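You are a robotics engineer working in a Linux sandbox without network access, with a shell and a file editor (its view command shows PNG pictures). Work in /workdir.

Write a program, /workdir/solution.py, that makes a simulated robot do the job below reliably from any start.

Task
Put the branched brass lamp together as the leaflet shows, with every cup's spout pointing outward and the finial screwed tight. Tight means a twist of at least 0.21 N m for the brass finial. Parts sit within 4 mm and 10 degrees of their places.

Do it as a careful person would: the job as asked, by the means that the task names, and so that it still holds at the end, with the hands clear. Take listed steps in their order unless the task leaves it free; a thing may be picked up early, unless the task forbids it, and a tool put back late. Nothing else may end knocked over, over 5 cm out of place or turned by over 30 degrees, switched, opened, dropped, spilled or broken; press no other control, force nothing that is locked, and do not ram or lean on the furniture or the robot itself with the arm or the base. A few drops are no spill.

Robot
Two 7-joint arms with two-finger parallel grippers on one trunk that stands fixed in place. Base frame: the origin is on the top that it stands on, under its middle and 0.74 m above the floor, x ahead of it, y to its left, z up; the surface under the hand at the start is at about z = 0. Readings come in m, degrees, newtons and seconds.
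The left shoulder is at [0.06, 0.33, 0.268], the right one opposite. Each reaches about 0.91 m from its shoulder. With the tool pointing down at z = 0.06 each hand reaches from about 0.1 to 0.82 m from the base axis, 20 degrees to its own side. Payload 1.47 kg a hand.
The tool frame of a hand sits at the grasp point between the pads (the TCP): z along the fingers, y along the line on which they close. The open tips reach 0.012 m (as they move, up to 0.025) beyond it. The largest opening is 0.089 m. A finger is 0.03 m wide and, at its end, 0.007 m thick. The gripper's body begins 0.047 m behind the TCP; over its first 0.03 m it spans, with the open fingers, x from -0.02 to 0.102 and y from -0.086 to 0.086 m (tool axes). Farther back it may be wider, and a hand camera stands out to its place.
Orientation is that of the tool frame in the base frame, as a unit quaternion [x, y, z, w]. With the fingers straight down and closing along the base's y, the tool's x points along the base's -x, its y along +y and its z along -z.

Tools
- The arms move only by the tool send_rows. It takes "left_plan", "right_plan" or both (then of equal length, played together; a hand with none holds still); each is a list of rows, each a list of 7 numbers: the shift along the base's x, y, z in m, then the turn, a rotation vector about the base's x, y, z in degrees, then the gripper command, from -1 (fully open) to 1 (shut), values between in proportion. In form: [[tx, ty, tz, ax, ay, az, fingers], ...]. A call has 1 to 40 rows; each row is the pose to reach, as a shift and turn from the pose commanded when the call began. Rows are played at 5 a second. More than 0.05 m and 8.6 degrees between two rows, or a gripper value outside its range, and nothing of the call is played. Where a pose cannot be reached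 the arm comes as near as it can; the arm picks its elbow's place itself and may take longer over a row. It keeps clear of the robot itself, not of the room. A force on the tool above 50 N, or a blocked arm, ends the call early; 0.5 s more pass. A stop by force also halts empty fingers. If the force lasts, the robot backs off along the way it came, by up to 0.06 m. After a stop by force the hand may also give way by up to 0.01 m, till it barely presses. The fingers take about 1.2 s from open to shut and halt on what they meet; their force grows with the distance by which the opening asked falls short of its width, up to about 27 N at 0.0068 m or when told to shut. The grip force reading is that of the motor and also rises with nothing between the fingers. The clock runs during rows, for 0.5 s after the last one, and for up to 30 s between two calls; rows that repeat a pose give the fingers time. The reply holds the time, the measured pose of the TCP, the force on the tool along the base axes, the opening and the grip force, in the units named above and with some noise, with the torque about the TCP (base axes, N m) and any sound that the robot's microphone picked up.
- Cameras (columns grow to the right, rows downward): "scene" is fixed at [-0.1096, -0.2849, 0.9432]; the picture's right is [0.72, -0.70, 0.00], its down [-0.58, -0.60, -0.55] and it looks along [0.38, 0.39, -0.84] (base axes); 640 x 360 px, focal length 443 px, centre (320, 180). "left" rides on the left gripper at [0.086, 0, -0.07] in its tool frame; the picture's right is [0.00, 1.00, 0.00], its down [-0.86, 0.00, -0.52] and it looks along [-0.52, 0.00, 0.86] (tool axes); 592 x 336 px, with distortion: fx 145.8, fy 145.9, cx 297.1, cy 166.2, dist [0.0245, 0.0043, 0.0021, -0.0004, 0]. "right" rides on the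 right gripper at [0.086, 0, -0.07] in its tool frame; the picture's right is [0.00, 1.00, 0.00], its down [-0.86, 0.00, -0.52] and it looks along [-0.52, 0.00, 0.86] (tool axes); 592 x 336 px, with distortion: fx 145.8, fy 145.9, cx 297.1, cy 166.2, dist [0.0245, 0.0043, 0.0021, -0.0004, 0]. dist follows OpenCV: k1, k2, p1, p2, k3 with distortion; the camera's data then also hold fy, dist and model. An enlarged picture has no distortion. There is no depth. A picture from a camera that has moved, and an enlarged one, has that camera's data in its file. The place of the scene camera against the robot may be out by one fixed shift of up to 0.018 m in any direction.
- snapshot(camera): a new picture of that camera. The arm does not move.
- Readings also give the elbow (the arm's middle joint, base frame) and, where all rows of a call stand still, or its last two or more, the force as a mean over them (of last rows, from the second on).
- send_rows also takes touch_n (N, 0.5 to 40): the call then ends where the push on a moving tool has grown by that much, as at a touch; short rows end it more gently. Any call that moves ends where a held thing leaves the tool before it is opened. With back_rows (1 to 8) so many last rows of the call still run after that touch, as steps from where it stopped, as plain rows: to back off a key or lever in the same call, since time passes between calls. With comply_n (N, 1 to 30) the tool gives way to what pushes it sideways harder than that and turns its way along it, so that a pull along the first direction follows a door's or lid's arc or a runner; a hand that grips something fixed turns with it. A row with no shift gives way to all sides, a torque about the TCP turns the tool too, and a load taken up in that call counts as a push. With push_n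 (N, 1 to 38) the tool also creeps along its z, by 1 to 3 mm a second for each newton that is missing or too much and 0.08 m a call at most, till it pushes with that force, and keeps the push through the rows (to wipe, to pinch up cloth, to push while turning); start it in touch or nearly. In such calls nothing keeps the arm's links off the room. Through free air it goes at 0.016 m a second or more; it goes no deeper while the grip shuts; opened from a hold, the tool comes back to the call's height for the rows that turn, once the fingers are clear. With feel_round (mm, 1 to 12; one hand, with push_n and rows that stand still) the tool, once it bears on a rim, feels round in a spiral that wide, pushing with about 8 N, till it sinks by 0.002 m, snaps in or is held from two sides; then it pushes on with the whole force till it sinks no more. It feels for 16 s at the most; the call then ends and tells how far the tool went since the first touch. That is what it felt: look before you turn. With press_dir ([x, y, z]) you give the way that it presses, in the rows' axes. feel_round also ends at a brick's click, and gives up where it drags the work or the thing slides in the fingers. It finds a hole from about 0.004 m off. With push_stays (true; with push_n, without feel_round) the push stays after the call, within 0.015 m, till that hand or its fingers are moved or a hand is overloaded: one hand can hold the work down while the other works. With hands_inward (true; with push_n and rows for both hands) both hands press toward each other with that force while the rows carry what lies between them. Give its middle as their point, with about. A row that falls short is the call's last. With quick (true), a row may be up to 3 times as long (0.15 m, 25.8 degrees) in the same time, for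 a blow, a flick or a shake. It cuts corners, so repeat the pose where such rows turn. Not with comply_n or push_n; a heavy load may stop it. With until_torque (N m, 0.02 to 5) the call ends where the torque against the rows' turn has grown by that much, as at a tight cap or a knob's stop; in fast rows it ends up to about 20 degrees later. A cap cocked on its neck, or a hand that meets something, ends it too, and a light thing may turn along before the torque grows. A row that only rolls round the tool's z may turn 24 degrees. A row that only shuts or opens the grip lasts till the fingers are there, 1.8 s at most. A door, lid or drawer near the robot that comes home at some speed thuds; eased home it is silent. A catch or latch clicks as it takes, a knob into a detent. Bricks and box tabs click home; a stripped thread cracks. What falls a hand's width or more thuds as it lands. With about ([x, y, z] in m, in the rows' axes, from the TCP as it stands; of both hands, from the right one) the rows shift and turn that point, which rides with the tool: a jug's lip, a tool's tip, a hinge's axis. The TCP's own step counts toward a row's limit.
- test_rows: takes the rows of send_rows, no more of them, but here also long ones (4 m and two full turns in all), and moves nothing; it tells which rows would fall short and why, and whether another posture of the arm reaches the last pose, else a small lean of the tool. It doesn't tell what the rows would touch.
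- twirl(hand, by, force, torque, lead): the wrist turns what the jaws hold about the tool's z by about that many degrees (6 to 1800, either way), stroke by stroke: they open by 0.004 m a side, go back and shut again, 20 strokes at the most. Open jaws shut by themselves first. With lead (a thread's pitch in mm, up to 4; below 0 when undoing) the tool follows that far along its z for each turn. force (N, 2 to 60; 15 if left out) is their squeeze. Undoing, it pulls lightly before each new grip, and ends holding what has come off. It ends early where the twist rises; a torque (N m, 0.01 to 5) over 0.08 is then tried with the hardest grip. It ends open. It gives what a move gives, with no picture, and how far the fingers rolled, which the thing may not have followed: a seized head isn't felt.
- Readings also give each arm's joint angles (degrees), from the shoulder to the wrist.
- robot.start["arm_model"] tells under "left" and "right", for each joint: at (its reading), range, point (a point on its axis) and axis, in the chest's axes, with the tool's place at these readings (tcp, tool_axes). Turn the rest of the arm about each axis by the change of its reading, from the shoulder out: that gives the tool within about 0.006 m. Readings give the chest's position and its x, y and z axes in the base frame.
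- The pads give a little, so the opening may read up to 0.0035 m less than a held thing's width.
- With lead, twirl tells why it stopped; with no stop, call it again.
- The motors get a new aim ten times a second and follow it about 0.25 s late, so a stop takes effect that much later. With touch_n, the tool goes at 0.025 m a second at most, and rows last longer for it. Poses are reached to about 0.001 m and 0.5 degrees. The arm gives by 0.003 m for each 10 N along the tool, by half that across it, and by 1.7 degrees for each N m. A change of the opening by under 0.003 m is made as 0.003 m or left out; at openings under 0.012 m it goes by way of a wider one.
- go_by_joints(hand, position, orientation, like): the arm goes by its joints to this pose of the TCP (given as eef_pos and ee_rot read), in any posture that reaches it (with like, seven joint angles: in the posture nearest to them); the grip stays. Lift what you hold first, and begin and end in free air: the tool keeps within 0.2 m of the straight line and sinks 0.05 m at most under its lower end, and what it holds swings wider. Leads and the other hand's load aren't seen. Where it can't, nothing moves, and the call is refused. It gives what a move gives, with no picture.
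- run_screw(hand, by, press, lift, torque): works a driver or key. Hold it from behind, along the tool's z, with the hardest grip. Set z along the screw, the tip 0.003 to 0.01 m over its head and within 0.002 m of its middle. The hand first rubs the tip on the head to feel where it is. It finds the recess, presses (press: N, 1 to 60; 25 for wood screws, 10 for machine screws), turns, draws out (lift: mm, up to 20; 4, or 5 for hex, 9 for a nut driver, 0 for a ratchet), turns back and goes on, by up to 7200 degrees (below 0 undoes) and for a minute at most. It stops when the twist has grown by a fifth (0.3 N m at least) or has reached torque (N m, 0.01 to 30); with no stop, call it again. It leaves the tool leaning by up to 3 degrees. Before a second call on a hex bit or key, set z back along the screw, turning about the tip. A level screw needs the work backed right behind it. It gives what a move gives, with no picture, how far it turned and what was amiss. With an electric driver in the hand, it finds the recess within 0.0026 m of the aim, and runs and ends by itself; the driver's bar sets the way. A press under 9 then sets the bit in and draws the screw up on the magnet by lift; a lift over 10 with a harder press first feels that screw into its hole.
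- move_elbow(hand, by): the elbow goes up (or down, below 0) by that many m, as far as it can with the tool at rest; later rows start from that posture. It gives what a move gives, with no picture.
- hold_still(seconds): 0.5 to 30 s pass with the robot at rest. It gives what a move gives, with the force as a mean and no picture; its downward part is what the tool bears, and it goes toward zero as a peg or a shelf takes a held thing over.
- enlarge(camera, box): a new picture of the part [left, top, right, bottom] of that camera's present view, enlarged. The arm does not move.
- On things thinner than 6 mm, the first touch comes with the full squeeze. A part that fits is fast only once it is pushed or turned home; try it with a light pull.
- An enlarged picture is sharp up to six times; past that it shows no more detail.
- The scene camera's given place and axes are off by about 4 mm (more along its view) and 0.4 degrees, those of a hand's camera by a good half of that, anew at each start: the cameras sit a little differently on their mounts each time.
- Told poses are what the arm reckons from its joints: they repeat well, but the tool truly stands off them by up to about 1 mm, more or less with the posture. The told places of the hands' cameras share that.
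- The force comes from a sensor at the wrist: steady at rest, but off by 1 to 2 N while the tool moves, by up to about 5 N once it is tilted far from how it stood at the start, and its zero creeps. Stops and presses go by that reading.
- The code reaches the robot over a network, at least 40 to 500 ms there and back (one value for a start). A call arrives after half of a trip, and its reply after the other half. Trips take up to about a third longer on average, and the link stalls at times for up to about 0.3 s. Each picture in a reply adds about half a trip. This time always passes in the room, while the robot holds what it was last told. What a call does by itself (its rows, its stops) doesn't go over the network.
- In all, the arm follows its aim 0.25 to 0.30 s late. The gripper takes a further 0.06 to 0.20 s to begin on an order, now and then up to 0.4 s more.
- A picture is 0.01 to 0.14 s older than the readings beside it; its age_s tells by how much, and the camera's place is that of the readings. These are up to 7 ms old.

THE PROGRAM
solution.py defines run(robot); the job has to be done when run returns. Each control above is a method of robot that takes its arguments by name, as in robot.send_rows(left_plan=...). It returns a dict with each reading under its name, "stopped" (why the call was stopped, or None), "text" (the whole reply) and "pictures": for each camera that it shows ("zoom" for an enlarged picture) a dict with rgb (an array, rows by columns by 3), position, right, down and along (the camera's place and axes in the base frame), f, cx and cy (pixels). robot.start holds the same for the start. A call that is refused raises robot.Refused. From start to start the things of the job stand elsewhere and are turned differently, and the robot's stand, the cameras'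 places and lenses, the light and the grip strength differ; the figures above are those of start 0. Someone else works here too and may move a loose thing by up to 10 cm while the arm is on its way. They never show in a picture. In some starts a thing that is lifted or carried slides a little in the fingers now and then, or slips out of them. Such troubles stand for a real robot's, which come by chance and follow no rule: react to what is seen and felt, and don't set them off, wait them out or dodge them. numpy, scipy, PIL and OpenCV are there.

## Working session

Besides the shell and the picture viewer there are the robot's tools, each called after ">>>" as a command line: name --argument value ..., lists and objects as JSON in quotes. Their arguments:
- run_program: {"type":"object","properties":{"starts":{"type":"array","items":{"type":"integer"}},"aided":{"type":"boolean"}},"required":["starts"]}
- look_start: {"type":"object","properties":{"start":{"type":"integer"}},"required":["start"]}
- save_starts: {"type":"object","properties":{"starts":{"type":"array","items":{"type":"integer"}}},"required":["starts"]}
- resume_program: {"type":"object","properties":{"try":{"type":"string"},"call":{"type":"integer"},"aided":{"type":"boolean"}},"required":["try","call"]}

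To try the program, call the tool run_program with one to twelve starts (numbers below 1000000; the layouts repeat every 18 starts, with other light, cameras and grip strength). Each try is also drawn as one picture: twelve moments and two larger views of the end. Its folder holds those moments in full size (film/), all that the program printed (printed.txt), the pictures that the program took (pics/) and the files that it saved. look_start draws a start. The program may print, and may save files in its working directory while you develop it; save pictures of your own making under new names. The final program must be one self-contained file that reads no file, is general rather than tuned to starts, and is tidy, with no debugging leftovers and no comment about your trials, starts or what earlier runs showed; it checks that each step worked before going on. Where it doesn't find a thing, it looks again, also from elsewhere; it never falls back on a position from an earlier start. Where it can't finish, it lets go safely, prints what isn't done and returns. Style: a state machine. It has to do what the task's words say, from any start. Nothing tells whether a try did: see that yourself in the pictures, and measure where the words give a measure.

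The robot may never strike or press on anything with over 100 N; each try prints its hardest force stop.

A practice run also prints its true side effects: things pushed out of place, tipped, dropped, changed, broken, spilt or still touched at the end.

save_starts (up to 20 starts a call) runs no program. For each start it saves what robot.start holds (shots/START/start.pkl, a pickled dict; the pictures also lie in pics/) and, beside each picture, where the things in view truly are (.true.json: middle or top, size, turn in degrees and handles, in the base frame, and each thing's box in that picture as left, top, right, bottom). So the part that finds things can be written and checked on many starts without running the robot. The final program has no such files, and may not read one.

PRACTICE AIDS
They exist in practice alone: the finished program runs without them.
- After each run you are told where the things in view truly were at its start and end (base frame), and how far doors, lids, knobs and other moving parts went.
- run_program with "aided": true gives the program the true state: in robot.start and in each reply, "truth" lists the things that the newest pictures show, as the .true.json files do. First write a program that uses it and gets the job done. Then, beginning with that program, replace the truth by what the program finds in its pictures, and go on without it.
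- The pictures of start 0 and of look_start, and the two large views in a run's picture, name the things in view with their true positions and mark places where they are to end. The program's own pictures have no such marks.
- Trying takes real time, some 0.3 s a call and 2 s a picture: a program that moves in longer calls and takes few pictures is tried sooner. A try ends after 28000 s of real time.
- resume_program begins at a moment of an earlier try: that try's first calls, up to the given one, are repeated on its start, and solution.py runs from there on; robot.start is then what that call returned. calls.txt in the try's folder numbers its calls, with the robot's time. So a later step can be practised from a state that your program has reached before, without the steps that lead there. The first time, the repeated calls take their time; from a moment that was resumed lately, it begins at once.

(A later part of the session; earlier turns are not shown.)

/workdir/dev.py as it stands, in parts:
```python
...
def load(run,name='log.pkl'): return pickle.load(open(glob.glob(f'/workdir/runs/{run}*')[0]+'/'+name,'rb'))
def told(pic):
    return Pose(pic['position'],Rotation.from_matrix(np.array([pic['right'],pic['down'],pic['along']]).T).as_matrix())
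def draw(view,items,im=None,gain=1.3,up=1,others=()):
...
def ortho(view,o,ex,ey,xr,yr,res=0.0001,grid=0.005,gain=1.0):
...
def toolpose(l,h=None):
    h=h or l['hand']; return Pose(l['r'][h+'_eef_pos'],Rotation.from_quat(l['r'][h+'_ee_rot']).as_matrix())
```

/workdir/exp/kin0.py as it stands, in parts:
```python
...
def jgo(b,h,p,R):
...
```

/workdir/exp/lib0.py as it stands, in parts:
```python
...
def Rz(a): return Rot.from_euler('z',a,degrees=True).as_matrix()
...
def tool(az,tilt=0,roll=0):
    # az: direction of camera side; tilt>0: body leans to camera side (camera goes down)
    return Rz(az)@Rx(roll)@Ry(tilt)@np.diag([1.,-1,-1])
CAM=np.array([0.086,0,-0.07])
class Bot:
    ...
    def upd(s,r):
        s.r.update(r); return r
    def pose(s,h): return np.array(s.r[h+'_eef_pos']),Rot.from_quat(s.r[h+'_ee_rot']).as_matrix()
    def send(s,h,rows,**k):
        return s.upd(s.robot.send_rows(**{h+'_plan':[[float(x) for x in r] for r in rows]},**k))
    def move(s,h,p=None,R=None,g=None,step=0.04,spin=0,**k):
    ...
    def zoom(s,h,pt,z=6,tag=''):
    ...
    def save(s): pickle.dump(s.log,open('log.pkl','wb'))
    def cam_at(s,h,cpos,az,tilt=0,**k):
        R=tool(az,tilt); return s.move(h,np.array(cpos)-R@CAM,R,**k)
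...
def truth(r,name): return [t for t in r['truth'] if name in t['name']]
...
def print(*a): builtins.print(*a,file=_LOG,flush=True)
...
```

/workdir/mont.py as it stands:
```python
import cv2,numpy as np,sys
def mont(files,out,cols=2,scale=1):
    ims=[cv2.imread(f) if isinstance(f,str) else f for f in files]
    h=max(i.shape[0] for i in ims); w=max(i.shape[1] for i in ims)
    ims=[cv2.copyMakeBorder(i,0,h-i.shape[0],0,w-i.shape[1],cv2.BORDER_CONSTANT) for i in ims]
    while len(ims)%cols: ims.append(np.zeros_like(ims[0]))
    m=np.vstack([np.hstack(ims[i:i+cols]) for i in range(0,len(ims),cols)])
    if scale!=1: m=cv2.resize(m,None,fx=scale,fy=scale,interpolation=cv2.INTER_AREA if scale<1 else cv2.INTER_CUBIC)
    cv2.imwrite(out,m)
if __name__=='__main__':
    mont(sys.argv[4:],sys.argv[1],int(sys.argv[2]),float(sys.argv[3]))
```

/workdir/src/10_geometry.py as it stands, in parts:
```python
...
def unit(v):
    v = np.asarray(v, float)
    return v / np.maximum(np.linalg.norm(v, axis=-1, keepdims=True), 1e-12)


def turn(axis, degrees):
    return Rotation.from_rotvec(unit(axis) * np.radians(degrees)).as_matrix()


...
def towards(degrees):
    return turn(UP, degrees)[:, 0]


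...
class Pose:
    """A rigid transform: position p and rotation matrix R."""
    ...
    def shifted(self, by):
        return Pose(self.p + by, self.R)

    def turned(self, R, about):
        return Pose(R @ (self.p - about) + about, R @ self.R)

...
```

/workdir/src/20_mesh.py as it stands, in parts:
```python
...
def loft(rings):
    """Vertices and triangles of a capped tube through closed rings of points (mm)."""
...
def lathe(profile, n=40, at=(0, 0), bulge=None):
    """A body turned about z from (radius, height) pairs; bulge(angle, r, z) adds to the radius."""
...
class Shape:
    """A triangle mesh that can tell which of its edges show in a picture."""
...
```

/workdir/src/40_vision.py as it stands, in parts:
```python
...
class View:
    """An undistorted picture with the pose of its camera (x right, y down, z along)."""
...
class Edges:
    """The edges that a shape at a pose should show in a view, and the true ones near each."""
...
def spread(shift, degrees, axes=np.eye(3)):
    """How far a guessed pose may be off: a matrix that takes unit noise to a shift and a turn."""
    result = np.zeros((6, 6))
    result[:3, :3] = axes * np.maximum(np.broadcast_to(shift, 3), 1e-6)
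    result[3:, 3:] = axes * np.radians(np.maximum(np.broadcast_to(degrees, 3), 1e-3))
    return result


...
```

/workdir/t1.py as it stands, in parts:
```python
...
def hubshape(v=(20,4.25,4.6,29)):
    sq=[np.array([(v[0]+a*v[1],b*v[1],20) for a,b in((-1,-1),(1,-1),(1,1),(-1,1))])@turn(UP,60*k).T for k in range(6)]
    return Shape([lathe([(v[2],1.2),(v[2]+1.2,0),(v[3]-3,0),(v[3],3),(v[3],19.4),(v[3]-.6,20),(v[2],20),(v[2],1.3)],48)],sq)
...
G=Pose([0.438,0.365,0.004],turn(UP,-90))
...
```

View /workdir/m0.png

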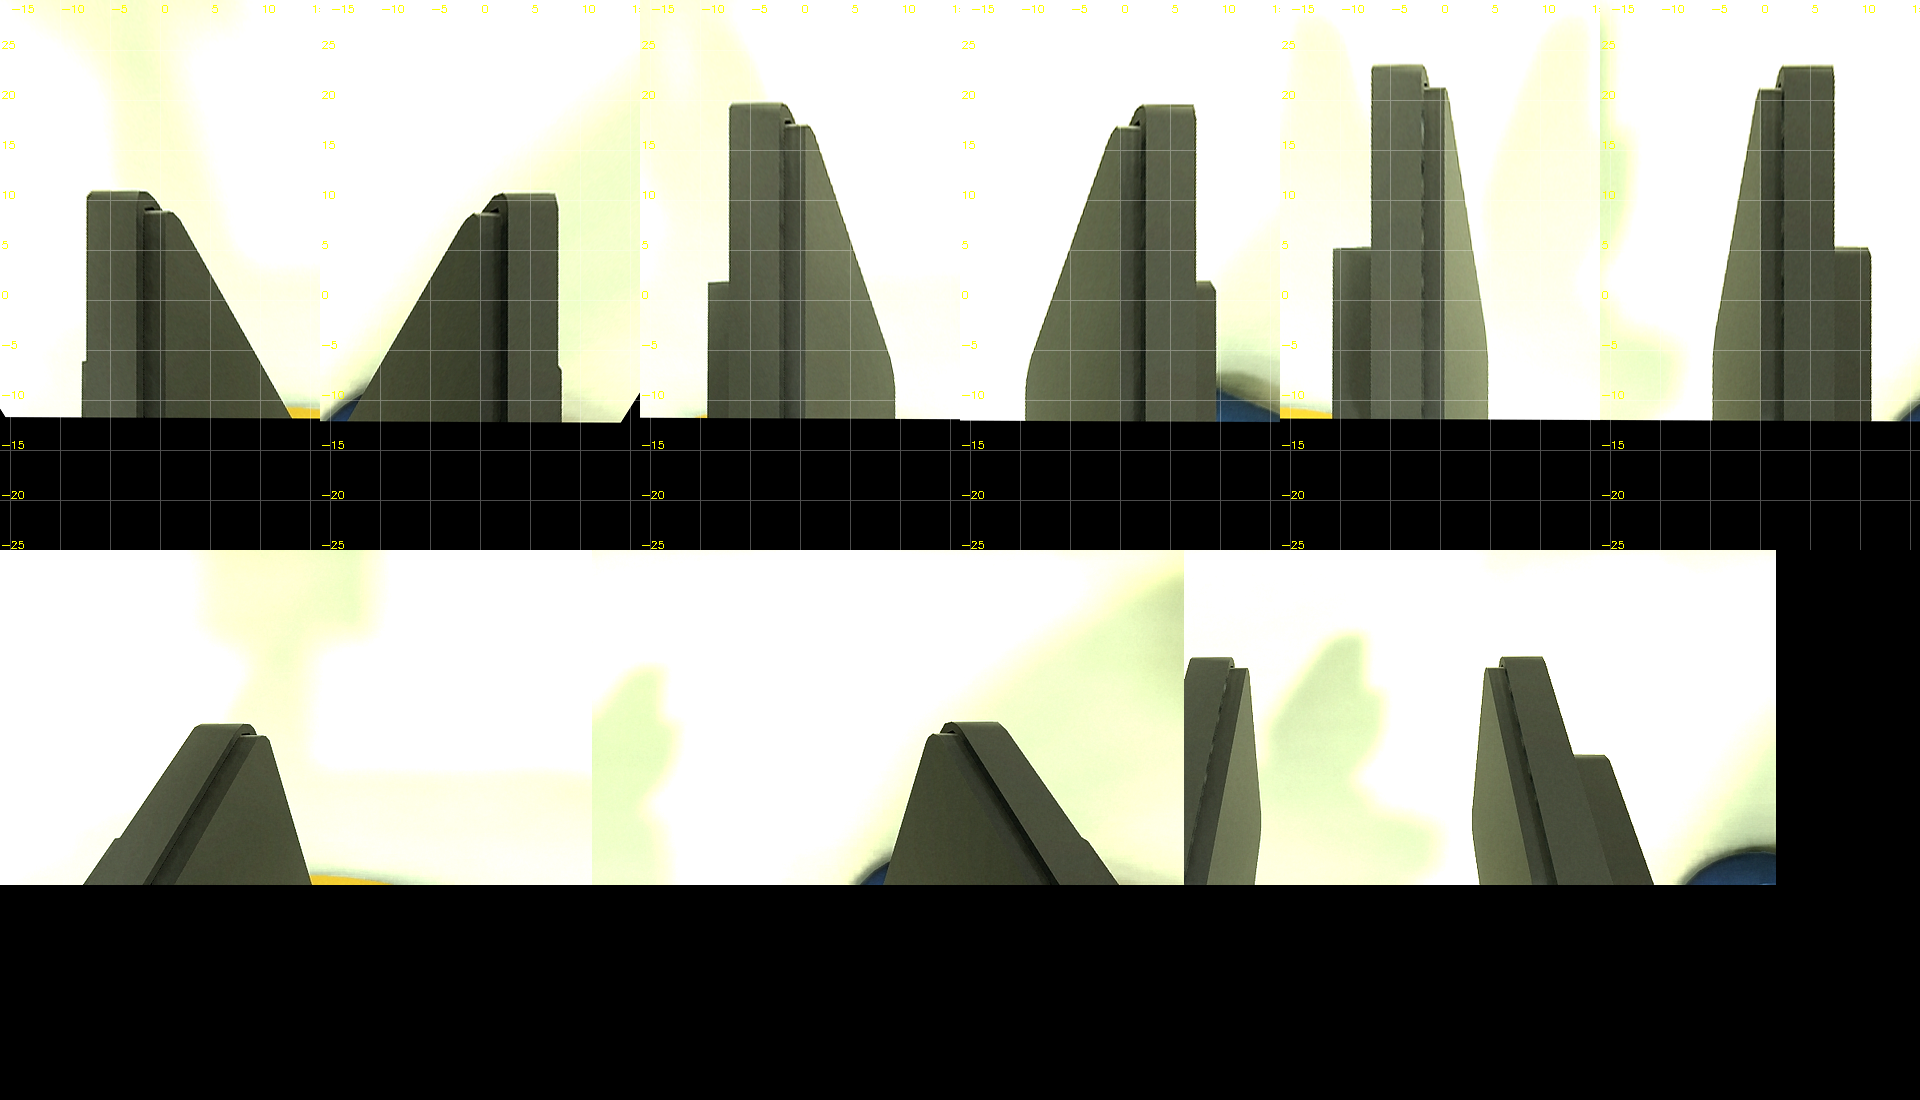

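```bash
cd /workdir; cat >> dev.py <<'E'
from scipy.optimize import least_squares
def shapefit(make,v0,obs,prior=1.0,rounds=3,free=None,reach=0.0015):
    """obs: list of (views, pose, doubt or None, key); fits shape parameters and poses."""
    v=np.array(v0,float); v0=v.copy(); poses=[o[1] for o in obs]
    for rd in range(rounds):
        rows=[]
        for i,(views,_,D,key) in enumerate(obs):
            sh=make(v,key); shs=[make(v+0.05*np.eye(len(v))[j],key) for j in range(len(v))]
            if D is not None and rd==0: poses[i]=fit(views,sh,poses[i],D).pose
            for w in views:
                e=Edges(w,sh,poses[i],reach,count=500)
                if not len(e.points): continue
                def pts(s):
                    en=poses[i](s.points[sh.edges[e.edge]]); return en[:,0]+e.share[:,None]*(en[:,1]-en[:,0])
                Js=np.array([((pts(s)-e.points)*e.pull).sum(1)/0.05 for s in shs]).T
                Jp=np.zeros((len(Js),6*len(obs)))
                if D is not None: Jp[:,6*i:6*i+6]=np.c_[e.pull,np.cross(e.points-poses[i](sh.middle),e.pull)]@D
                rows.append((np.c_[Js*prior,Jp],e.offset,e.strength))
        J=np.vstack([r[0] for r in rows]); off=np.vstack([r[1] for r in rows]); st=np.vstack([r[2] for r in rows])**2
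        x=np.zeros(J.shape[1]); x0=np.r_[(v-v0)/prior,np.zeros(6*len(obs))]
        for wd in np.geomspace(4 if rd==0 else 2,1.2,15):
            miss=off-(J@x)[:,None]; W=st*np.exp(-.5*(miss/wd)**2); W/=W.sum(1,keepdims=True)+.1
            x+=np.linalg.solve(.25/wd**2*(J.T*W.sum(1))@J+np.eye(len(x)),.25/wd**2*(W*miss).sum(1)@J-(x+x0))
        for i,(views,_,D,key) in enumerate(obs):
            if D is not None:
                s=D@x[len(v)+6*i:len(v)+6*i+6]; poses[i]=poses[i].turned(Rotation.from_rotvec(s[3:]).as_matrix(),poses[i](make(v,key).middle)).shifted(s[:3])
        v=v+x[:len(v)]*prior
    print('rms',np.sqrt((W*miss**2).sum()/W.sum()),'inl',(W.sum(1)>.3).mean())
    return v,poses
E
cat > t2.py <<'E'
from dev import *
L=load('006')
C=Pose(np.array([-0.6327,3.3849,6.1888])*MM,Rotation.from_rotvec([-0.0221,0.0053,0.2062],degrees=True).as_matrix())
M=[toolpose(l).inv()*told(l['pic']) for l in L]
print(np.round([m.p*1e3 for m in M[:8]+M[-3:]],1).tolist())
for s in range(4):
    st=pickle.load(open(f'shots/{s}/start.pkl','rb'))
    for h in('left','right'):
        m=toolpose({'r':st},h).inv()*told(st['pictures'][h]); print(s,h,m.p*1e3,m.R[:,2],m.R[:,0])
a=np.arctan2(.5169,.856); M0=Pose([.086,0,-.07],[[0,-np.cos(a),-np.sin(a)],[1,0,0],[0,-np.sin(a),np.cos(a)]])
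def reach(w): return float(np.interp(w,[0,.015,.03,.045,.06,.075,.0888],[24.6,25.1,24.8,23.4,21,17.1,12.2]))
def slab(half,z0,z1,y0,y1,rc):
    a=np.radians([0,30,60,90]); c=[]
    for sx,sz,k in((1,1,0),(-1,1,1),(-1,-1,2),(1,-1,3)):
        c+= [(sx*(half-rc)+rc*np.cos(t+k*np.pi/2),(z1-rc if sz>0 else z0+rc)+rc*np.sin(t+k*np.pi/2)) for t in a]
    return loft([[(x,y,z) for x,z in c] for y in (y0,y1)])
def make(v,w):
    t=reach(w); P=[]
    for s in(-1,1):
        y=lambda d:s*(w*500+d)
        P+=[slab(15,t-46,t+v[0],y(v[1]),y(v[2]),v[3]),slab(v[4],t-v[5],t+v[6],y(v[7]),y(v[1]+.1),v[8]),slab(v[9],t-50,t-v[10],y(7),y(v[11]),v[12])]
    return Shape(P)
obs=[([View(l['pic'],M0*C)],Pose(),None,l['r']['left_width']) for l in L if l['tag'].startswith('finger')]
v,_=shapefit(make,[0,2.1,7.3,3,14,45,-1,0,2,10,11,12.3,4],obs,rounds=4); print(v)
mont([draw(o[0][0],[(make(v,o[3]),Pose())],gain=1.6) for o in (obs[i] for i in(0,2,5,6,7,8))],'m0.png',3)
E
python3 t2.py
```

```text
[[85.2, 0.7, -70.0], [85.1, 0.2, -70.0], [85.1, 0.6, -69.8], [84.7, 0.3, -69.8], [84.8, 0.8, -70.4], [84.9, -0.9, -69.1], [85.8, -1.1, -69.8], [85.8, -0.8, -69.3], [84.7, 0.9, -69.8], [84.7, 0.9, -69.8], [84.7, 0.9, -69.8]]
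0 left [ 86.2982   0.9726 -70.    ] [-0.5169 -0.0008  0.856 ] [-0.0005  1.      0.0006]
0 right [ 86.1  -0.6 -70.7] [-0.518  -0.0002  0.8554] [0.0014 1.     0.001 ]
1 left [ 86.5396   0.6    -69.7271] [-0.5182 -0.0003  0.8553] [0.0012 1.     0.001 ]
1 right [ 85.7     -0.6592 -70.4015] [-0.5177 -0.0004  0.8555] [-0.0004  1.      0.0002]
2 left [ 84.7402  -0.1    -70.0307] [-0.5183  0.0017  0.8552] [ 0.0005  1.     -0.0016]
2 right [ 86.3421   0.4275 -70.4275] [-0.5183  0.0024  0.8552] [ 0.0008  1.     -0.0023]
3 left [ 85.8398  -1.5398 -69.8255] [-0.5184 -0.0006  0.8551] [-0.0014  1.     -0.0001]
3 right [ 85.1992   0.4704 -70.8   ] [-0.518  -0.0014  0.8554] [-0.0022  1.      0.0003]
rms 0.8537880151426742 inl 0.8875057630244352
[ 0.1128  2.1367  7.3525  2.1513 14.6819 44.7684 -1.3788 -0.0415  2.7001  8.2039  9.9597 13.6842  3.1992]
```

View /workdir/m0.png

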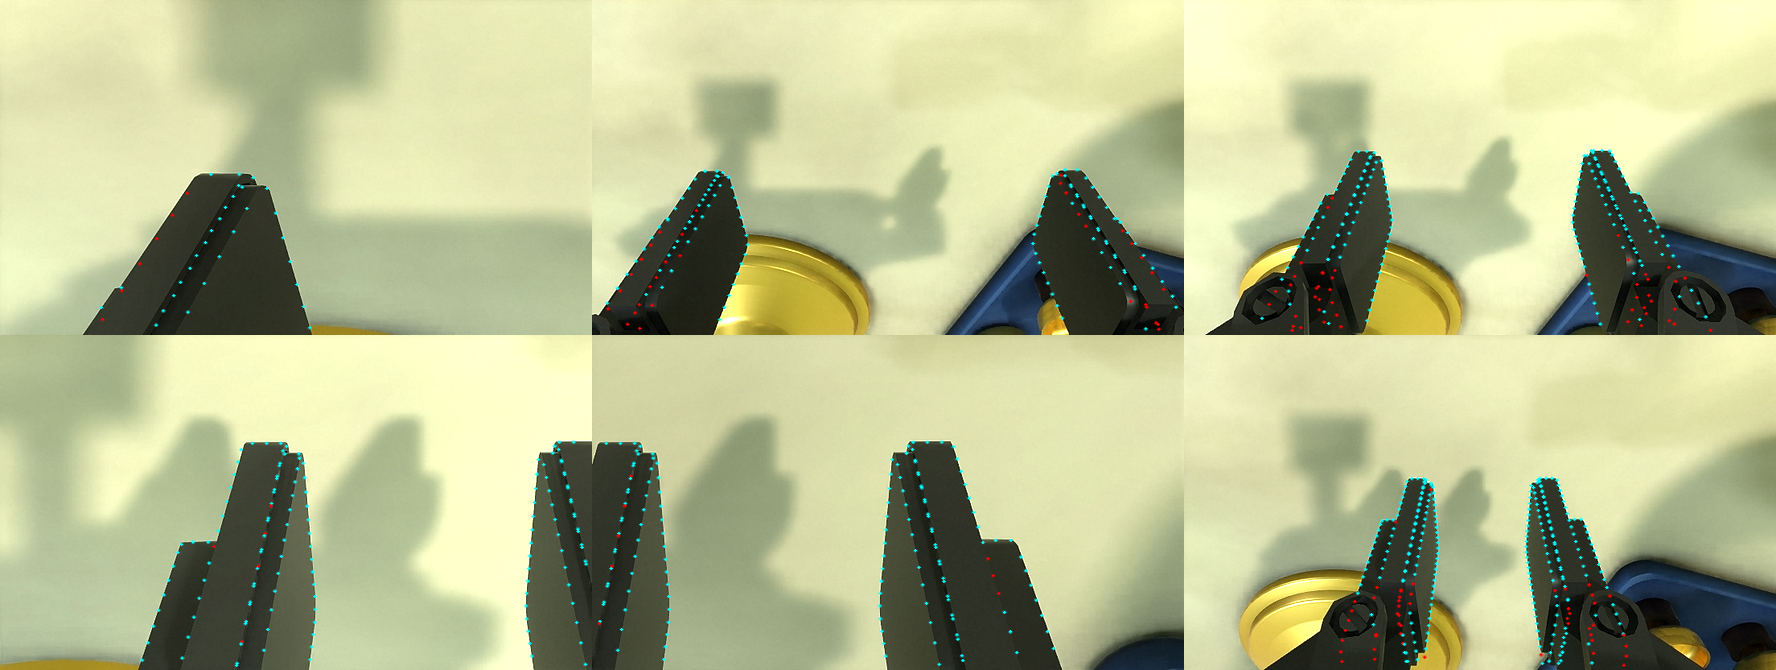

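```bash
cd /workdir; cat > t3.py <<'E'
exec(open('t1.py').read().split('def resid')[0])
a=np.arctan2(.5175,.8557); M0=Pose([.086,0,-.07],[[0,-np.cos(a),-np.sin(a)],[1,0,0],[0,-np.sin(a),np.cos(a)]])
D=np.array([(told(l['pic'])*M0.inv()).p-toolpose(l).p for l in L])
print(np.round(D[[0,4,5,9,10,15,20,21,22,23,24,25]]*1e3,1).tolist())
def resid(x,k):
    sh=hubshape((20,4.2,4.55,29)); P=Pose(G.p+x[6:9]*MM,turn(UP,-90+x[9])); out=[]
    for v,e,d in zip(vs,es,D):
        j=np.argmax(e.strength*np.exp(-.5*(e.offset/1.5)**2),1); off=e.offset[np.arange(len(j)),j]; ok=(np.abs(off)<2.5)&(e.strength[np.arange(len(j)),j]>.3)
        en=P(sh.points[sh.edges[e.edge]]); pts=en[:,0]+e.share[:,None]*(en[:,1]-en[:,0])
        C=v.camera.shifted(-k*d)*Pose(x[:3]*MM,Rotation.from_rotvec(x[3:6],degrees=True).as_matrix())
        q=C.inv()(pts); px=v.f*q[:,:2]/q[:,2:]+v.centre
        out.append((((px-e.pixels)*e.normal).sum(1)-off)[ok])
    return out
for k in (-1,-.5,0,.5,1):
    r=least_squares(lambda x:np.concatenate(resid(x,k)),np.zeros(10),loss='soft_l1')
    print(k,'cam',r.x[:3],r.x[3:6],'hub',r.x[6:10],np.sqrt(np.mean(np.concatenate(resid(r.x,k))**2)))
E
python3 t3.py
```

```text
0.9804539680480957
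[0.99, 1.0, 1.0, 0.99, 1.0, 0.99, 1.0, 0.98, 0.98, 0.97, 0.99, 1.0, 0.99, 1.0, 0.98, 0.98, 1.0, 0.99, 1.0, 1.0, 1.0, 0.99, 0.99, 0.98, 1.0, 0.99]
[[0.1, 0.9, -0.1], [0.3, 1.2, 0.3], [-0.2, 1.3, -0.9], [0.6, 1.1, -0.1], [0.1, 0.8, -0.3], [0.2, 1.0, -0.2], [0.6, 0.9, -0.1], [0.3, 1.2, 0.1], [0.1, 1.2, -0.9], [0.4, 0.9, 0.2], [0.1, 0.9, -1.6], [-0.1, 0.8, -0.9]]
-1 cam [-0.6117  3.4584  6.1469] [-0.0341 -0.0208  0.3227] hub [ 0.3958  1.5699 -0.4721 -0.1216] 1.7731839682160624
-0.5 cam [-0.646   3.4353  6.1797] [-0.025  -0.0008  0.2608] hub [ 0.1926  1.1199 -0.4221 -0.0646] 1.2385810266766109
0 cam [-0.6319  3.3829  6.1848] [-0.0227  0.0051  0.2062] hub [-0.0246  0.6595 -0.3978 -0.0214] 0.8881086861773642
0.5 cam [-0.6478  3.4158  6.1286] [-0.0013  0.0142  0.1659] hub [-0.2317  0.2007 -0.3147  0.0093] 0.9491172928791286
1 cam [-0.7396  3.5243  6.0958] [0.0439 0.0427 0.1298] hub [-0.4134 -0.2462 -0.2444  0.0431] 1.3604721879059958
```

```bash
cd /workdir; cat > exp/e5.py <<'E'
def run(robot):
    t0=time.time()
    b=Bot(robot); h='left'
    T=lambda n:np.array(truth(robot.start,n)[0]['centre'])
    for h in ('left','right'):
        sg=1 if h=='left' else -1
        b.move(h,[0.36,sg*0.33,0.33]); jgo(b,h,[0.3,sg*0.2,0.3],tool(180))
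        p,R=b.pose(h); b.zoom(h,p+R@[0.015,0,0.01],3.5,'fingers')
        b.move(h,[0.36,sg*0.33,0.33])
    h='left'; H=T('hub')+[0,0,.01]
    jgo(b,h,H+[0,0,0.25],tool(250)); b.move(h,H+[0,0,0.05])
    tot=np.zeros(3)
    for d in [(0,0,0),(.3,0,0),(.3,0,0),(.3,0,0),(-.3,0,0),(-.3,0,0),(-.3,0,0),(0,.3,0),(0,.3,0),(0,.3,0),(0,-.3,0),(0,-.3,0),(0,-.3,0),(0,0,-10),(0,0,10),(0,0,-10),(2,0,0),(-2,0,0),(0,2,0),(0,-2,0),(0,0,-5),(0,0,15)]:
        tot+=d
        r=b.send(h,[[*np.array(d)*1e-3,0,0,0,-1]]); p1=r[h+'_eef_pos']
        b.upd(robot.hold_still(seconds=0.5))
        b.zoom(h,H,6,'step'); b.log[-1].update(tot=tot.copy(),p1=p1)
    F=T('foot')*[1,1,0]
    b.move(h,H+[0,0,0.3])
    for az,d,z,tl in ((130,0.2,0.06,50),(130,0.2,0.2,45),(200,0.18,0.07,50),(200,0.1,0.3,0)):
        R=tool(az,tl); c=F+Rz(az)@[d,0,z]
        jgo(b,h,(c-R@CAM)*[1,1,0]+[0,0,0.33],R)
        if az==130 and z<.1: continue
        b.move(h,c-R@CAM); b.zoom(h,F+[0,0,.02],3,'foot'); b.zoom(h,F+[0,0,.225],6,'rod');b.zoom(h,F+[0,0,.03],6,'foot6')
        b.move(h,(c-R@CAM)*[1,1,0]+[0,0,0.33])
    b.move(h,[0.3,0.4,0.35]); h='right'
    A=np.array([0.366,-0.506,0.009])
    jgo(b,h,A+[0,0,.3],tool(71))
    for dx,dy in((0,0),(.07,0),(0,.07),(0,-.07),(-0.05,0)):
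        b.cam_at(h,A+Rz(71)@[dx,dy,.14],71); b.zoom(h,A,4.5,'lying')
    A=np.array([0.51,-0.408,0.018])
    b.move(h,A+[0,0,.3]); jgo(b,h,A+[0,0,.3],tool(309,30))
    for dx,dy,z in((.15,0,.07),(.12,.06,.1),(.12,-.06,.1),(0.0,0,.16)):
        b.cam_at(h,A+Rz(309)@[dx,dy,z],309,30 if dx else 0); b.zoom(h,A,4.5,'upright')
    A=np.array([0.288,-0.252,0.02])
    b.move(h,A+[0,0,.3]); jgo(b,h,A+[0,0,.3],tool(97))
    for dx,dy,z in((0,0,.14),(.1,0,.12),(.08,.08,.12),(.08,-.08,.12)):
        b.cam_at(h,A+Rz(97)@[dx,dy,z],97); b.zoom(h,A,6,'cup')
    A=T('dish')
    for dx,dy,z in((0,0,.16),(.1,0,.15)):
        b.cam_at(h,A+Rz(97)@[dx,dy,z],97); b.zoom(h,A,3,'dish')
    A=np.array([0.292,-0.39,0.02])
    for dx,dy,z in((0,0,.2),(.12,0,.15),(0,0.12,.15)):
        b.cam_at(h,A+Rz(97)@[dx,dy,z],97); b.zoom(h,A,3,'rack')
    b.save(); print('real',time.time()-t0)
E
cat exp/lib0.py exp/kin0.py exp/e5.py > solution.py
```

```text
(no output)
```

>>> run_program --starts '[3]' --aided true

```text
start 3: the program ran to its end; ended at 160 s after 138 calls; force stops 0; side effects: none; picture: runs/008_start3/film.png
truly, at the start (base frame, m): brass lamp foot middle [0.328, -0.012, 0.118], turned -83.0 degrees; thick brass stem middle [0.442, 0.158, 0.029], turned -88.0 degrees; brass hub middle [0.442, 0.253, 0.014], turned -88.0 degrees; slim brass stem middle [0.439, 0.343, 0.034], turned -88.0 degrees; wide brass ring middle [0.338, 0.147, 0.011], turned -88.0 degrees; brass oil dish middle [0.381, -0.231, 0.016], turned -83.0 degrees; small brass bead middle [0.409, -0.333, 0.012], turned -83.0 degrees; lamp arm middle [0.366, -0.506, 0.009], turned -19.0 degrees; oil cup middle [0.226, -0.295, 0.02], turned 7.0 degrees; lamp arm middle [0.292, -0.39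, 0.034], turned -83.0 degrees; oil cup middle [0.217, -0.223, 0.02], turned 7.0 degrees; lamp arm middle [0.51, -0.408, 0.018], turned -141.0 degrees; oil cup middle [0.288, -0.252, 0.02], turned 7.0 degrees; lamp arm middle [0.506, 0.426, 0.018], turned -165.0 degrees; oil cup middle [0.266, 0.217, 0.02], turned 2.0 degrees; lamp arm middle [0.189, 0.356, 0.019], turned -166.0 degrees
truly, at the end (base frame, m): brass lamp foot middle [0.328, -0.012, 0.118], turned -83.0 degrees; thick brass stem middle [0.442, 0.158, 0.029], turned -88.0 degrees; brass hub middle [0.442, 0.253, 0.014], turned -88.0 degrees; slim brass stem middle [0.439, 0.343, 0.034], turned -88.0 degrees; wide brass ring middle [0.338, 0.147, 0.011], turned -88.0 degrees; brass oil dish middle [0.381, -0.231, 0.016], turned -83.0 degrees; small brass bead middle [0.409, -0.333, 0.012], turned -83.0 degrees; lamp arm middle [0.366, -0.506, 0.009], turned -19.0 degrees; oil cup middle [0.226, -0.295, 0.02], turned 7.0 degrees; lamp arm middle [0.292, -0.39, 0.034], turned -83.0 degrees; oil cup middle [0.217, -0.223, 0.02], turned 7.0 degrees; lamp arm middle [0.51, -0.408, 0.018], turned -141.0 degrees; oil cup middle [0.288, -0.252, 0.02], turned 7.0 degrees; lamp arm middle [0.506, 0.426, 0.018], turned -165.0 degrees; oil cup middle [0.266, 0.217, 0.02], turned 2.0 degrees; lamp arm middle [0.189, 0.356, 0.019], turned -166.0 degrees
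```

```bash
cd /workdir; grep -v '^jgo' $(ls -d runs/* | tail -1)/log.txt | cut -c1-200
cat > src/30_parts.py <<'E'
def slab(half, z, y, corner):
    """A plate across y with rounded corners."""
    outline = []
    for k, (sx, h) in enumerate([(1, z[1] - corner), (-1, z[1] - corner), (-1, z[0] + corner), (1, z[0] + corner)]):
        for a in np.radians(90 * k + np.array([0, 30, 60, 90])):
            outline.append((sx * (half - corner) + corner * np.cos(a), h + corner * np.sin(a)))
    return loft([[(x, side, h) for x, h in outline] for side in y])


def tip_reach(width):
    """How far the fingertips stand beyond the TCP at an opening."""
    return float(np.interp(width / MM, [0, 15, 30, 45, 60, 75, 88.8], [24.6, 25.1, 24.8, 23.4, 21, 17.1, 12.2])) * MM


def fingers(width):
    tip = tip_reach(width) / MM
    pieces = []
    for side in (-1, 1):
        y = side * (width / MM / 2 + np.array([0, 2.2, 7.35, 13.7]))
        pieces += [slab(14.7, (tip - 44.8, tip - 1.4), y[:2], 2.7),
                   slab(15, (tip - 46, tip + 0.1), y[1:3], 2.15),
                   slab(8.2, (tip - 50, tip - 10), y[2:], 3.2)]
    return Shape(pieces, crease=120)


MOUNT = Pose([0.086, 0, -0.07], turn(EY, -31.17) @ turn(UP, 90))


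def bored(profile, n=40):
    """A turned part with a bore for the rod, chamfered below."""
    return lathe([(4.55, 1.2), (5.75, 0), *profile, (4.55, profile[-1][1]), (4.55, 1.3)], n)


E
cat >> dev.py <<'E'
def calib(ls):
    o=[]
    for l in ls:
        v=View(l['pic'],MOUNT); f=fit([v],fingers(l['r'][l['hand']+'_width']),Pose(),spread([.003,.003,.005],[.1,.1,.2],MOUNT.R),tries=100)
        C=MOUNT.inv()*f.pose.inv()*MOUNT; print('calib',l['hand'],l['tag'],C.p*1e3,Rotation.from_matrix(C.R).as_rotvec(degrees=True),round(f.found,2),f.count); o.append(C)
    return o
E
cat > t4.py <<'E'
from dev import *
calib([l for l in load('006') if l['tag']=='fingers'])
L=load('008')
CL,CR=calib([l for l in L if l['tag']=='fingers'])
sq=[np.array([(20+a*4.2,b*4.2,20) for a,b in((-1,-1),(1,-1),(1,1),(-1,1))])@turn(UP,60*k).T for k in range(6)]
HUB=Shape([bored([(26,0),(29,3),(29,19.4),(28.4,20)],48)],sq)
S=[l for l in L if l['tag']=='step']; G=Pose([0.442,0.253,0.004],turn(UP,-88)); r0=None
for l in S:
    v=View(l['pic'],told(l['pic'])*CL); f=fit([v],HUB,G,spread(.002,[.01,.01,1]))
    c=told(l['pic'])*MOUNT.inv()
    row=np.array([l['p1'],l['r']['left_eef_pos'],c.p,c.p-(f.pose.p-G.p)])*1e3-l['tot']
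    if r0 is None: r0=row; print(f.pose.p,row)
    print(l['tot'],*[' '.join('%5.2f'%x for x in r)+' |' for r in row-r0[[1,1,2,3]]])
E
python3 t4.py
```

```text
real 87.45058917999268
calib left fingers [-0.5756  3.4414  6.6434] [ 0.0105 -0.025   0.0846] 0.93 100
calib left fingers [-0.7453  3.288   6.4822] [-0.0005  0.0011  0.0714] 0.85 144
calib left fingers [-0.8069  3.1959  6.0951] [0.0045 0.0148 0.043 ] 0.85 205
calib left fingers [ 0.8811  1.4414 -3.5923] [-0.0032  0.017   0.0931] 0.97 62
calib right fingers [ 3.9356 -1.4618 -3.2673] [-0.0001 -0.0099 -0.0645] 0.87 62
[0.4423 0.2522 0.0034] [[442.3    253.4     73.4   ]
 [442.4    253.4     73.4   ]
 [442.3032 252.5031  73.2998]
 [441.991  253.3091  73.9247]]
[0. 0. 0.] -0.10  0.00  0.00 |  0.00  0.00  0.00 |  0.00  0.00  0.00 |  0.00  0.00  0.00 |
[0.3 0.  0. ] -0.30  0.00  0.00 | -0.30  0.00  0.00 | -0.30 -0.00  0.00 | -0.31 -0.04  0.05 |
[0.6 0.  0. ] -0.60  0.00  0.00 | -0.60  0.00  0.00 | -0.60 -0.00  0.00 | -0.59 -0.01  0.01 |
[0.9 0.  0. ] -0.40 -0.20 -0.10 | -0.40 -0.20  0.00 | -0.19  0.12  0.03 | -0.19 -0.13 -0.02 |
[0.6 0.  0. ] -0.10 -0.20  0.00 | -0.10 -0.20  0.00 |  0.11  0.12  0.03 |  0.11 -0.12 -0.02 |
[0.3 0.  0. ]  0.20 -0.20  0.00 |  0.20 -0.20  0.00 |  0.41  0.12  0.03 |  0.40 -0.14 -0.00 |
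[-0.  0.  0.] -0.20 -0.80  0.10 | -0.10 -0.70  0.20 | -0.08 -0.59  0.12 | -0.06 -0.76 -0.05 |
[-0.   0.3  0. ]  0.20  0.80  0.00 |  0.10  0.70  0.00 |  0.10  0.61  0.01 |  0.13  0.34 -0.07 |
[-0.   0.6  0. ]  0.10  0.40  0.00 |  0.10  0.40  0.00 |  0.11  0.31  0.01 |  0.12  0.05 -0.09 |
[-0.   0.9  0. ]  0.10  0.10  0.00 |  0.10  0.00  0.00 |  0.10  0.01  0.01 |  0.11 -0.28 -0.05 |
[-0.   0.6  0. ]  0.10  0.40  0.00 |  0.10  0.40  0.00 |  0.11  0.31  0.01 |  0.12  0.03 -0.05 |
[-0.   0.3  0. ]  0.10  0.70  0.00 |  0.10  0.70  0.00 |  0.11  0.61  0.01 |  0.11  0.33 -0.05 |
[-0. -0.  0.] -0.20 -0.90 -0.20 | -0.10 -0.80 -0.20 | -0.01 -0.49 -0.09 | -0.01 -0.80 -0.08 |
[ -0.  -0. -10.] -0.60  0.00  0.50 | -0.50 -0.10  0.70 | -0.41  0.11  0.71 | -0.38  0.00  0.59 |
[-0. -0.  0.] -0.20 -0.10  0.00 | -0.50 -0.10  0.50 | -0.19  0.02  0.13 | -0.45 -0.19  0.37 |
[ -0.  -0. -10.]  0.30 -0.50 -0.10 | -0.30 -0.30 -0.10 | -0.10 -0.08  0.02 | -0.14 -0.22 -0.07 |
[  2.  -0. -10.] -0.10 -0.40 -0.10 | -0.30 -0.40 -0.10 | -0.01 -0.38 -0.08 | -0.04 -0.48 -0.11 |
[  0.  -0. -10.] -0.40 -0.40 -0.30 | -0.20 -0.40 -0.20 | -0.25 -0.21  0.01 | -0.11 -0.25 -0.16 |
[  0.   2. -10.]  0.00 -0.30 -0.10 |  0.00 -0.30 -0.10 |  0.21 -0.21 -0.20 |  0.12 -0.42 -0.20 |
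[  0.   0. -10.] -0.30  0.20 -0.20 | -0.30  0.30 -0.20 |  0.03  0.51 -0.08 | -0.03  0.14 -0.22 |
[  0.   0. -15.] -0.10  0.30  0.20 | -0.20  0.30  0.10 | -0.00  0.32  0.03 | -0.05  0.19 -0.02 |
[0. 0. 0.]  0.10 -0.70  0.60 | -0.10 -0.70  0.30 | -0.09 -0.59  0.32 | -0.07 -0.62  0.09 |
```

```bash
cd /workdir; cat > t5.py <<'E'
from dev import *
L=load('008')
CL,CR=calib([l for l in L if l['tag']=='fingers'])
V=lambda t:[View(l['pic'],told(l['pic'])*(CL if l['hand']=='left' else CR)) for l in L if l['tag']==t]
if __name__=='__main__':
    v=V('lying')[0]
    ex=turn(UP,-19)@turn(EY,-6)@EX; ey=turn(UP,-19)@EY
    a=ortho(v,[0.366,-0.506,0.0125],ex,-ey,(-.052,.052),(-.03,.03),0.0001,0.005,1.2)
    c=ortho(V('cup')[0],[0.288,-0.252,0.036],towards(7),towards(97),(-.03,.035),(-.03,.03),0.0001,0.005,1.2)
    mont([np.hstack([a,c]),np.hstack([x.rgb[:,:,::-1] for x in (V('foot')[1],V('rod')[0],V('foot6')[1])]),np.hstack([x.rgb[:,:,::-1] for x in (V('cup')[1],V('dish')[0],V('rack')[1])])][:1],'m0.png',1)
    mont([x.rgb[:,:,::-1] for x in (V('foot')[1],V('rod')[0],V('foot6')[1],V('cup')[1],V('dish')[0],V('rack')[1])],'m1.png',3)
E
python3 t5.py
```

```text
calib left fingers [ 0.8811  1.4414 -3.5923] [-0.0032  0.017   0.0931] 0.97 62
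calib right fingers [ 3.9356 -1.4618 -3.2673] [-0.0001 -0.0099 -0.0645] 0.87 62
```

View /workdir/m0.png

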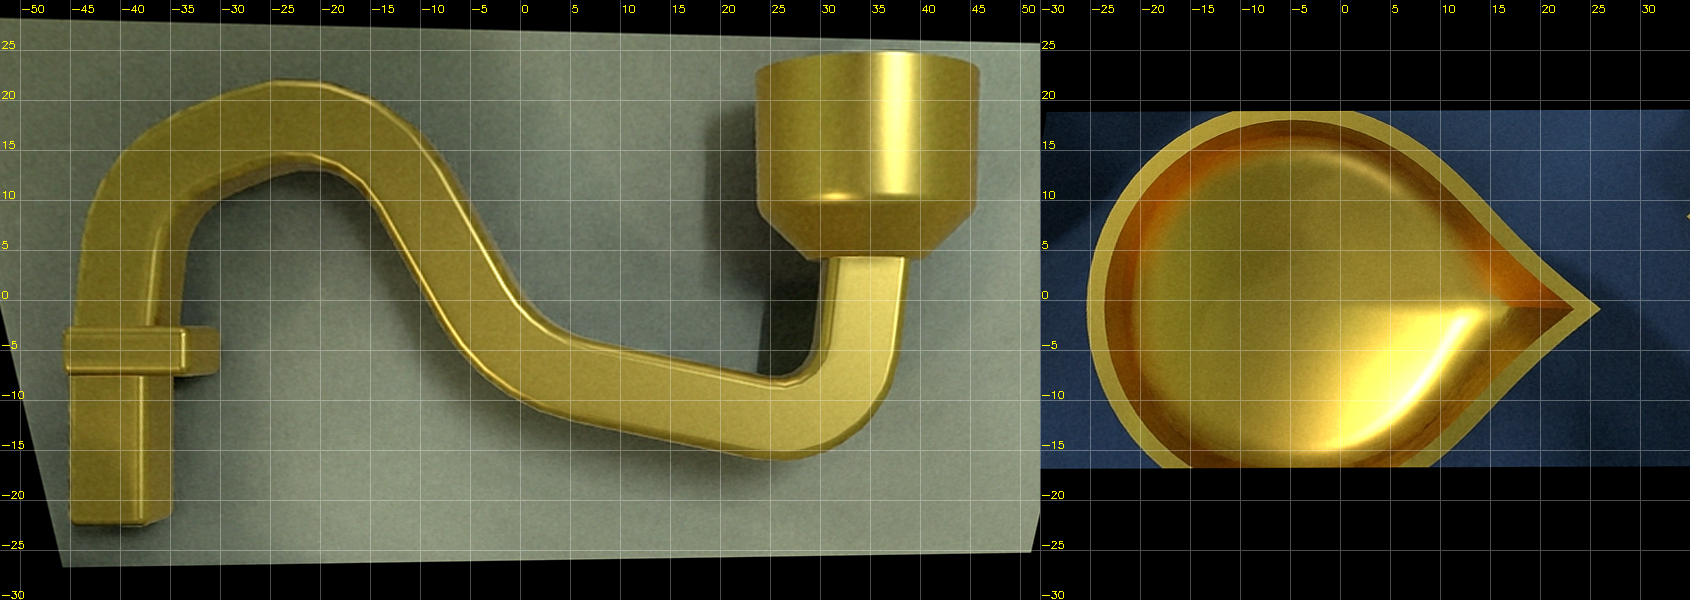

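View /workdir/m1.png

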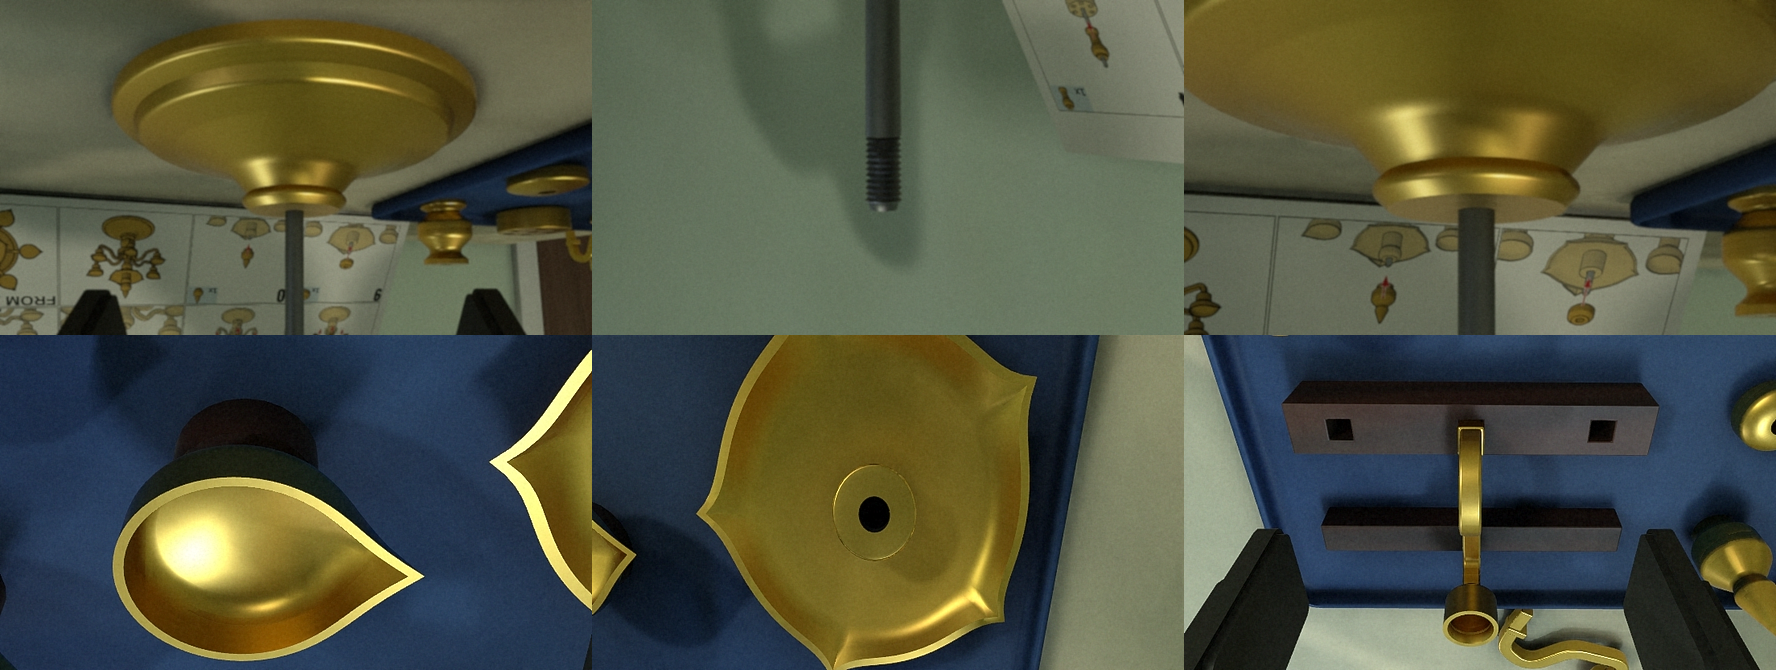

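```bash
cd /workdir; cat > t6.py <<'E'
from t5 import *
def sweep(path,half,wide,bevel=0.6):
    path=np.array(path,float); d=unit(np.diff(path,axis=0)); t=unit(np.vstack([d[:1],d[:-1]+d[1:],d[-1:]]))
    sec=[(half,wide-bevel),(half-bevel,wide),(bevel-half,wide),(-half,wide-bevel)]; sec+=[(a,-b) for a,b in sec[::-1]]
    return loft([[(x-a*tz,b,z+a*tx) for a,b in sec] for (x,z),(tx,tz) in zip(path,t)])
P0=np.array([(-40.6,-3.3),(-40.2,4),(-39.4,8.5),(-37.9,11.5),(-35.2,14),(-27,17.6),(-23.2,18.2),(-19.2,17.7),(-15.5,15.8),(-12.5,12.5),(-5.5,1),(-3,-2.9),(0.5,-6.1),(4,-7.75),(24,-11.9),(27,-12),(30,-10.8),(32.5,-8),(33.8,-4),(34.7,5)])+[41,7.3]
d=unit(np.diff(P0,axis=0)); t=unit(np.vstack([d[:1],d[:-1]+d[1:],d[-1:]])); N=np.c_[-t[:,1],t[:,0]]
def make(v,k=None):
    half,wide,px,py,pl,c0,c1,cy,ch,sx,sr,st,sc,sb,srb,si=v[:16]
    return Shape([sweep(P0+N*v[16:,None],half,wide),sweep([(0,-pl),(0,.5)],px,py,.5),box((c0,c1),(-cy,cy),(0,ch)),
       lathe([(srb,sb),(sr,sc),(sr,st),(si,st),(si,st-14)],32,(sx,0))],crease=60)
v0=np.r_[3.9,3.6,3.75,3.75,15,-4.6,7.4,5.5,4.7,76,11.5,31,17,11.5,6,9,np.zeros(20)]
mid=np.array([41.5,0,8])*MM
def place(c,R): return Pose(np.array(c)-R@mid,R)
obs=[(V('lying'),place([0.366,-0.506,0.009],turn(UP,-19)@turn(EY,-6)@turn(EX,90)),spread(.002,3),0),
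     (V('upright'),place([0.51,-0.408,0.018],turn(UP,-141)@turn(EY,7)),spread(.002,2),0)]
v,poses=shapefit(make,v0,obs,rounds=4)
print(dict(zip('half,wide,px,py,pl,c0,c1,cy,ch,sx,sr,st,sc,sb,srb,si'.split(','),np.round(v[:16],2).tolist())))
print([tuple(p) for p in np.round(P0+N*v[16:,None],1).tolist()])
for p in poses: print(p(mid),p.yaw,p.tilt,p.R[:,0],p(make(v).points)[:,2].min())
fv=V('foot')[1]; F=np.array([0.328,-0.012,0]); ex=unit(np.cross(UP,fv.camera.p-F))
mont([draw(w,[(make(v),p)]) for ws,p in ((V('lying')[:3],poses[0]),(V('upright')[:3],poses[1])) for w in ws],'m0.png',3)
cv2.imwrite('m1.png',ortho(fv,F,ex,UP,(-.08,.08),(-.01,.05),0.0001,0.005,1.3))
E
python3 t6.py
```

```text
calib left fingers [ 0.8811  1.4414 -3.5923] [-0.0032  0.017   0.0931] 0.97 62
calib right fingers [ 3.9356 -1.4618 -3.2673] [-0.0001 -0.0099 -0.0645] 0.87 62
rms 1.0648913108884444 inl 0.9663652802893309
{'half': 4.02, 'wide': 3.87, 'px': 3.87, 'py': 3.91, 'pl': 14.97, 'c0': -4.09, 'c1': 7.93, 'cy': 4.51, 'ch': 4.52, 'sx': 75.86, 'sr': 11.36, 'st': 30.84, 'sc': 17.2, 'sb': 12.04, 'srb': 6.23, 'si': 9.47}
[(0.4, 4.0), (1.1, 11.3), (2.0, 15.7), (3.5, 18.5), (6.0, 21.0), (14.1, 24.7), (17.8, 25.4), (21.7, 24.8), (25.6, 23.2), (28.8, 20.0), (35.6, 8.3), (38.0, 4.4), (41.7, 1.5), (45.1, -0.2), (65.0, -4.3), (68.0, -4.5), (70.9, -3.3), (73.6, -0.8), (74.9, 3.3), (75.8, 12.3)]
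[ 0.3665 -0.5069  0.009 ] -18.81839305985788 90.11756579136765 [ 0.9434 -0.3215  0.0817] 0.00043087716882295093
[ 0.5099 -0.4066  0.0191] -141.17248239414118 7.256013443892339 [-0.7728 -0.622  -0.1263] -0.0006576641791460232
```

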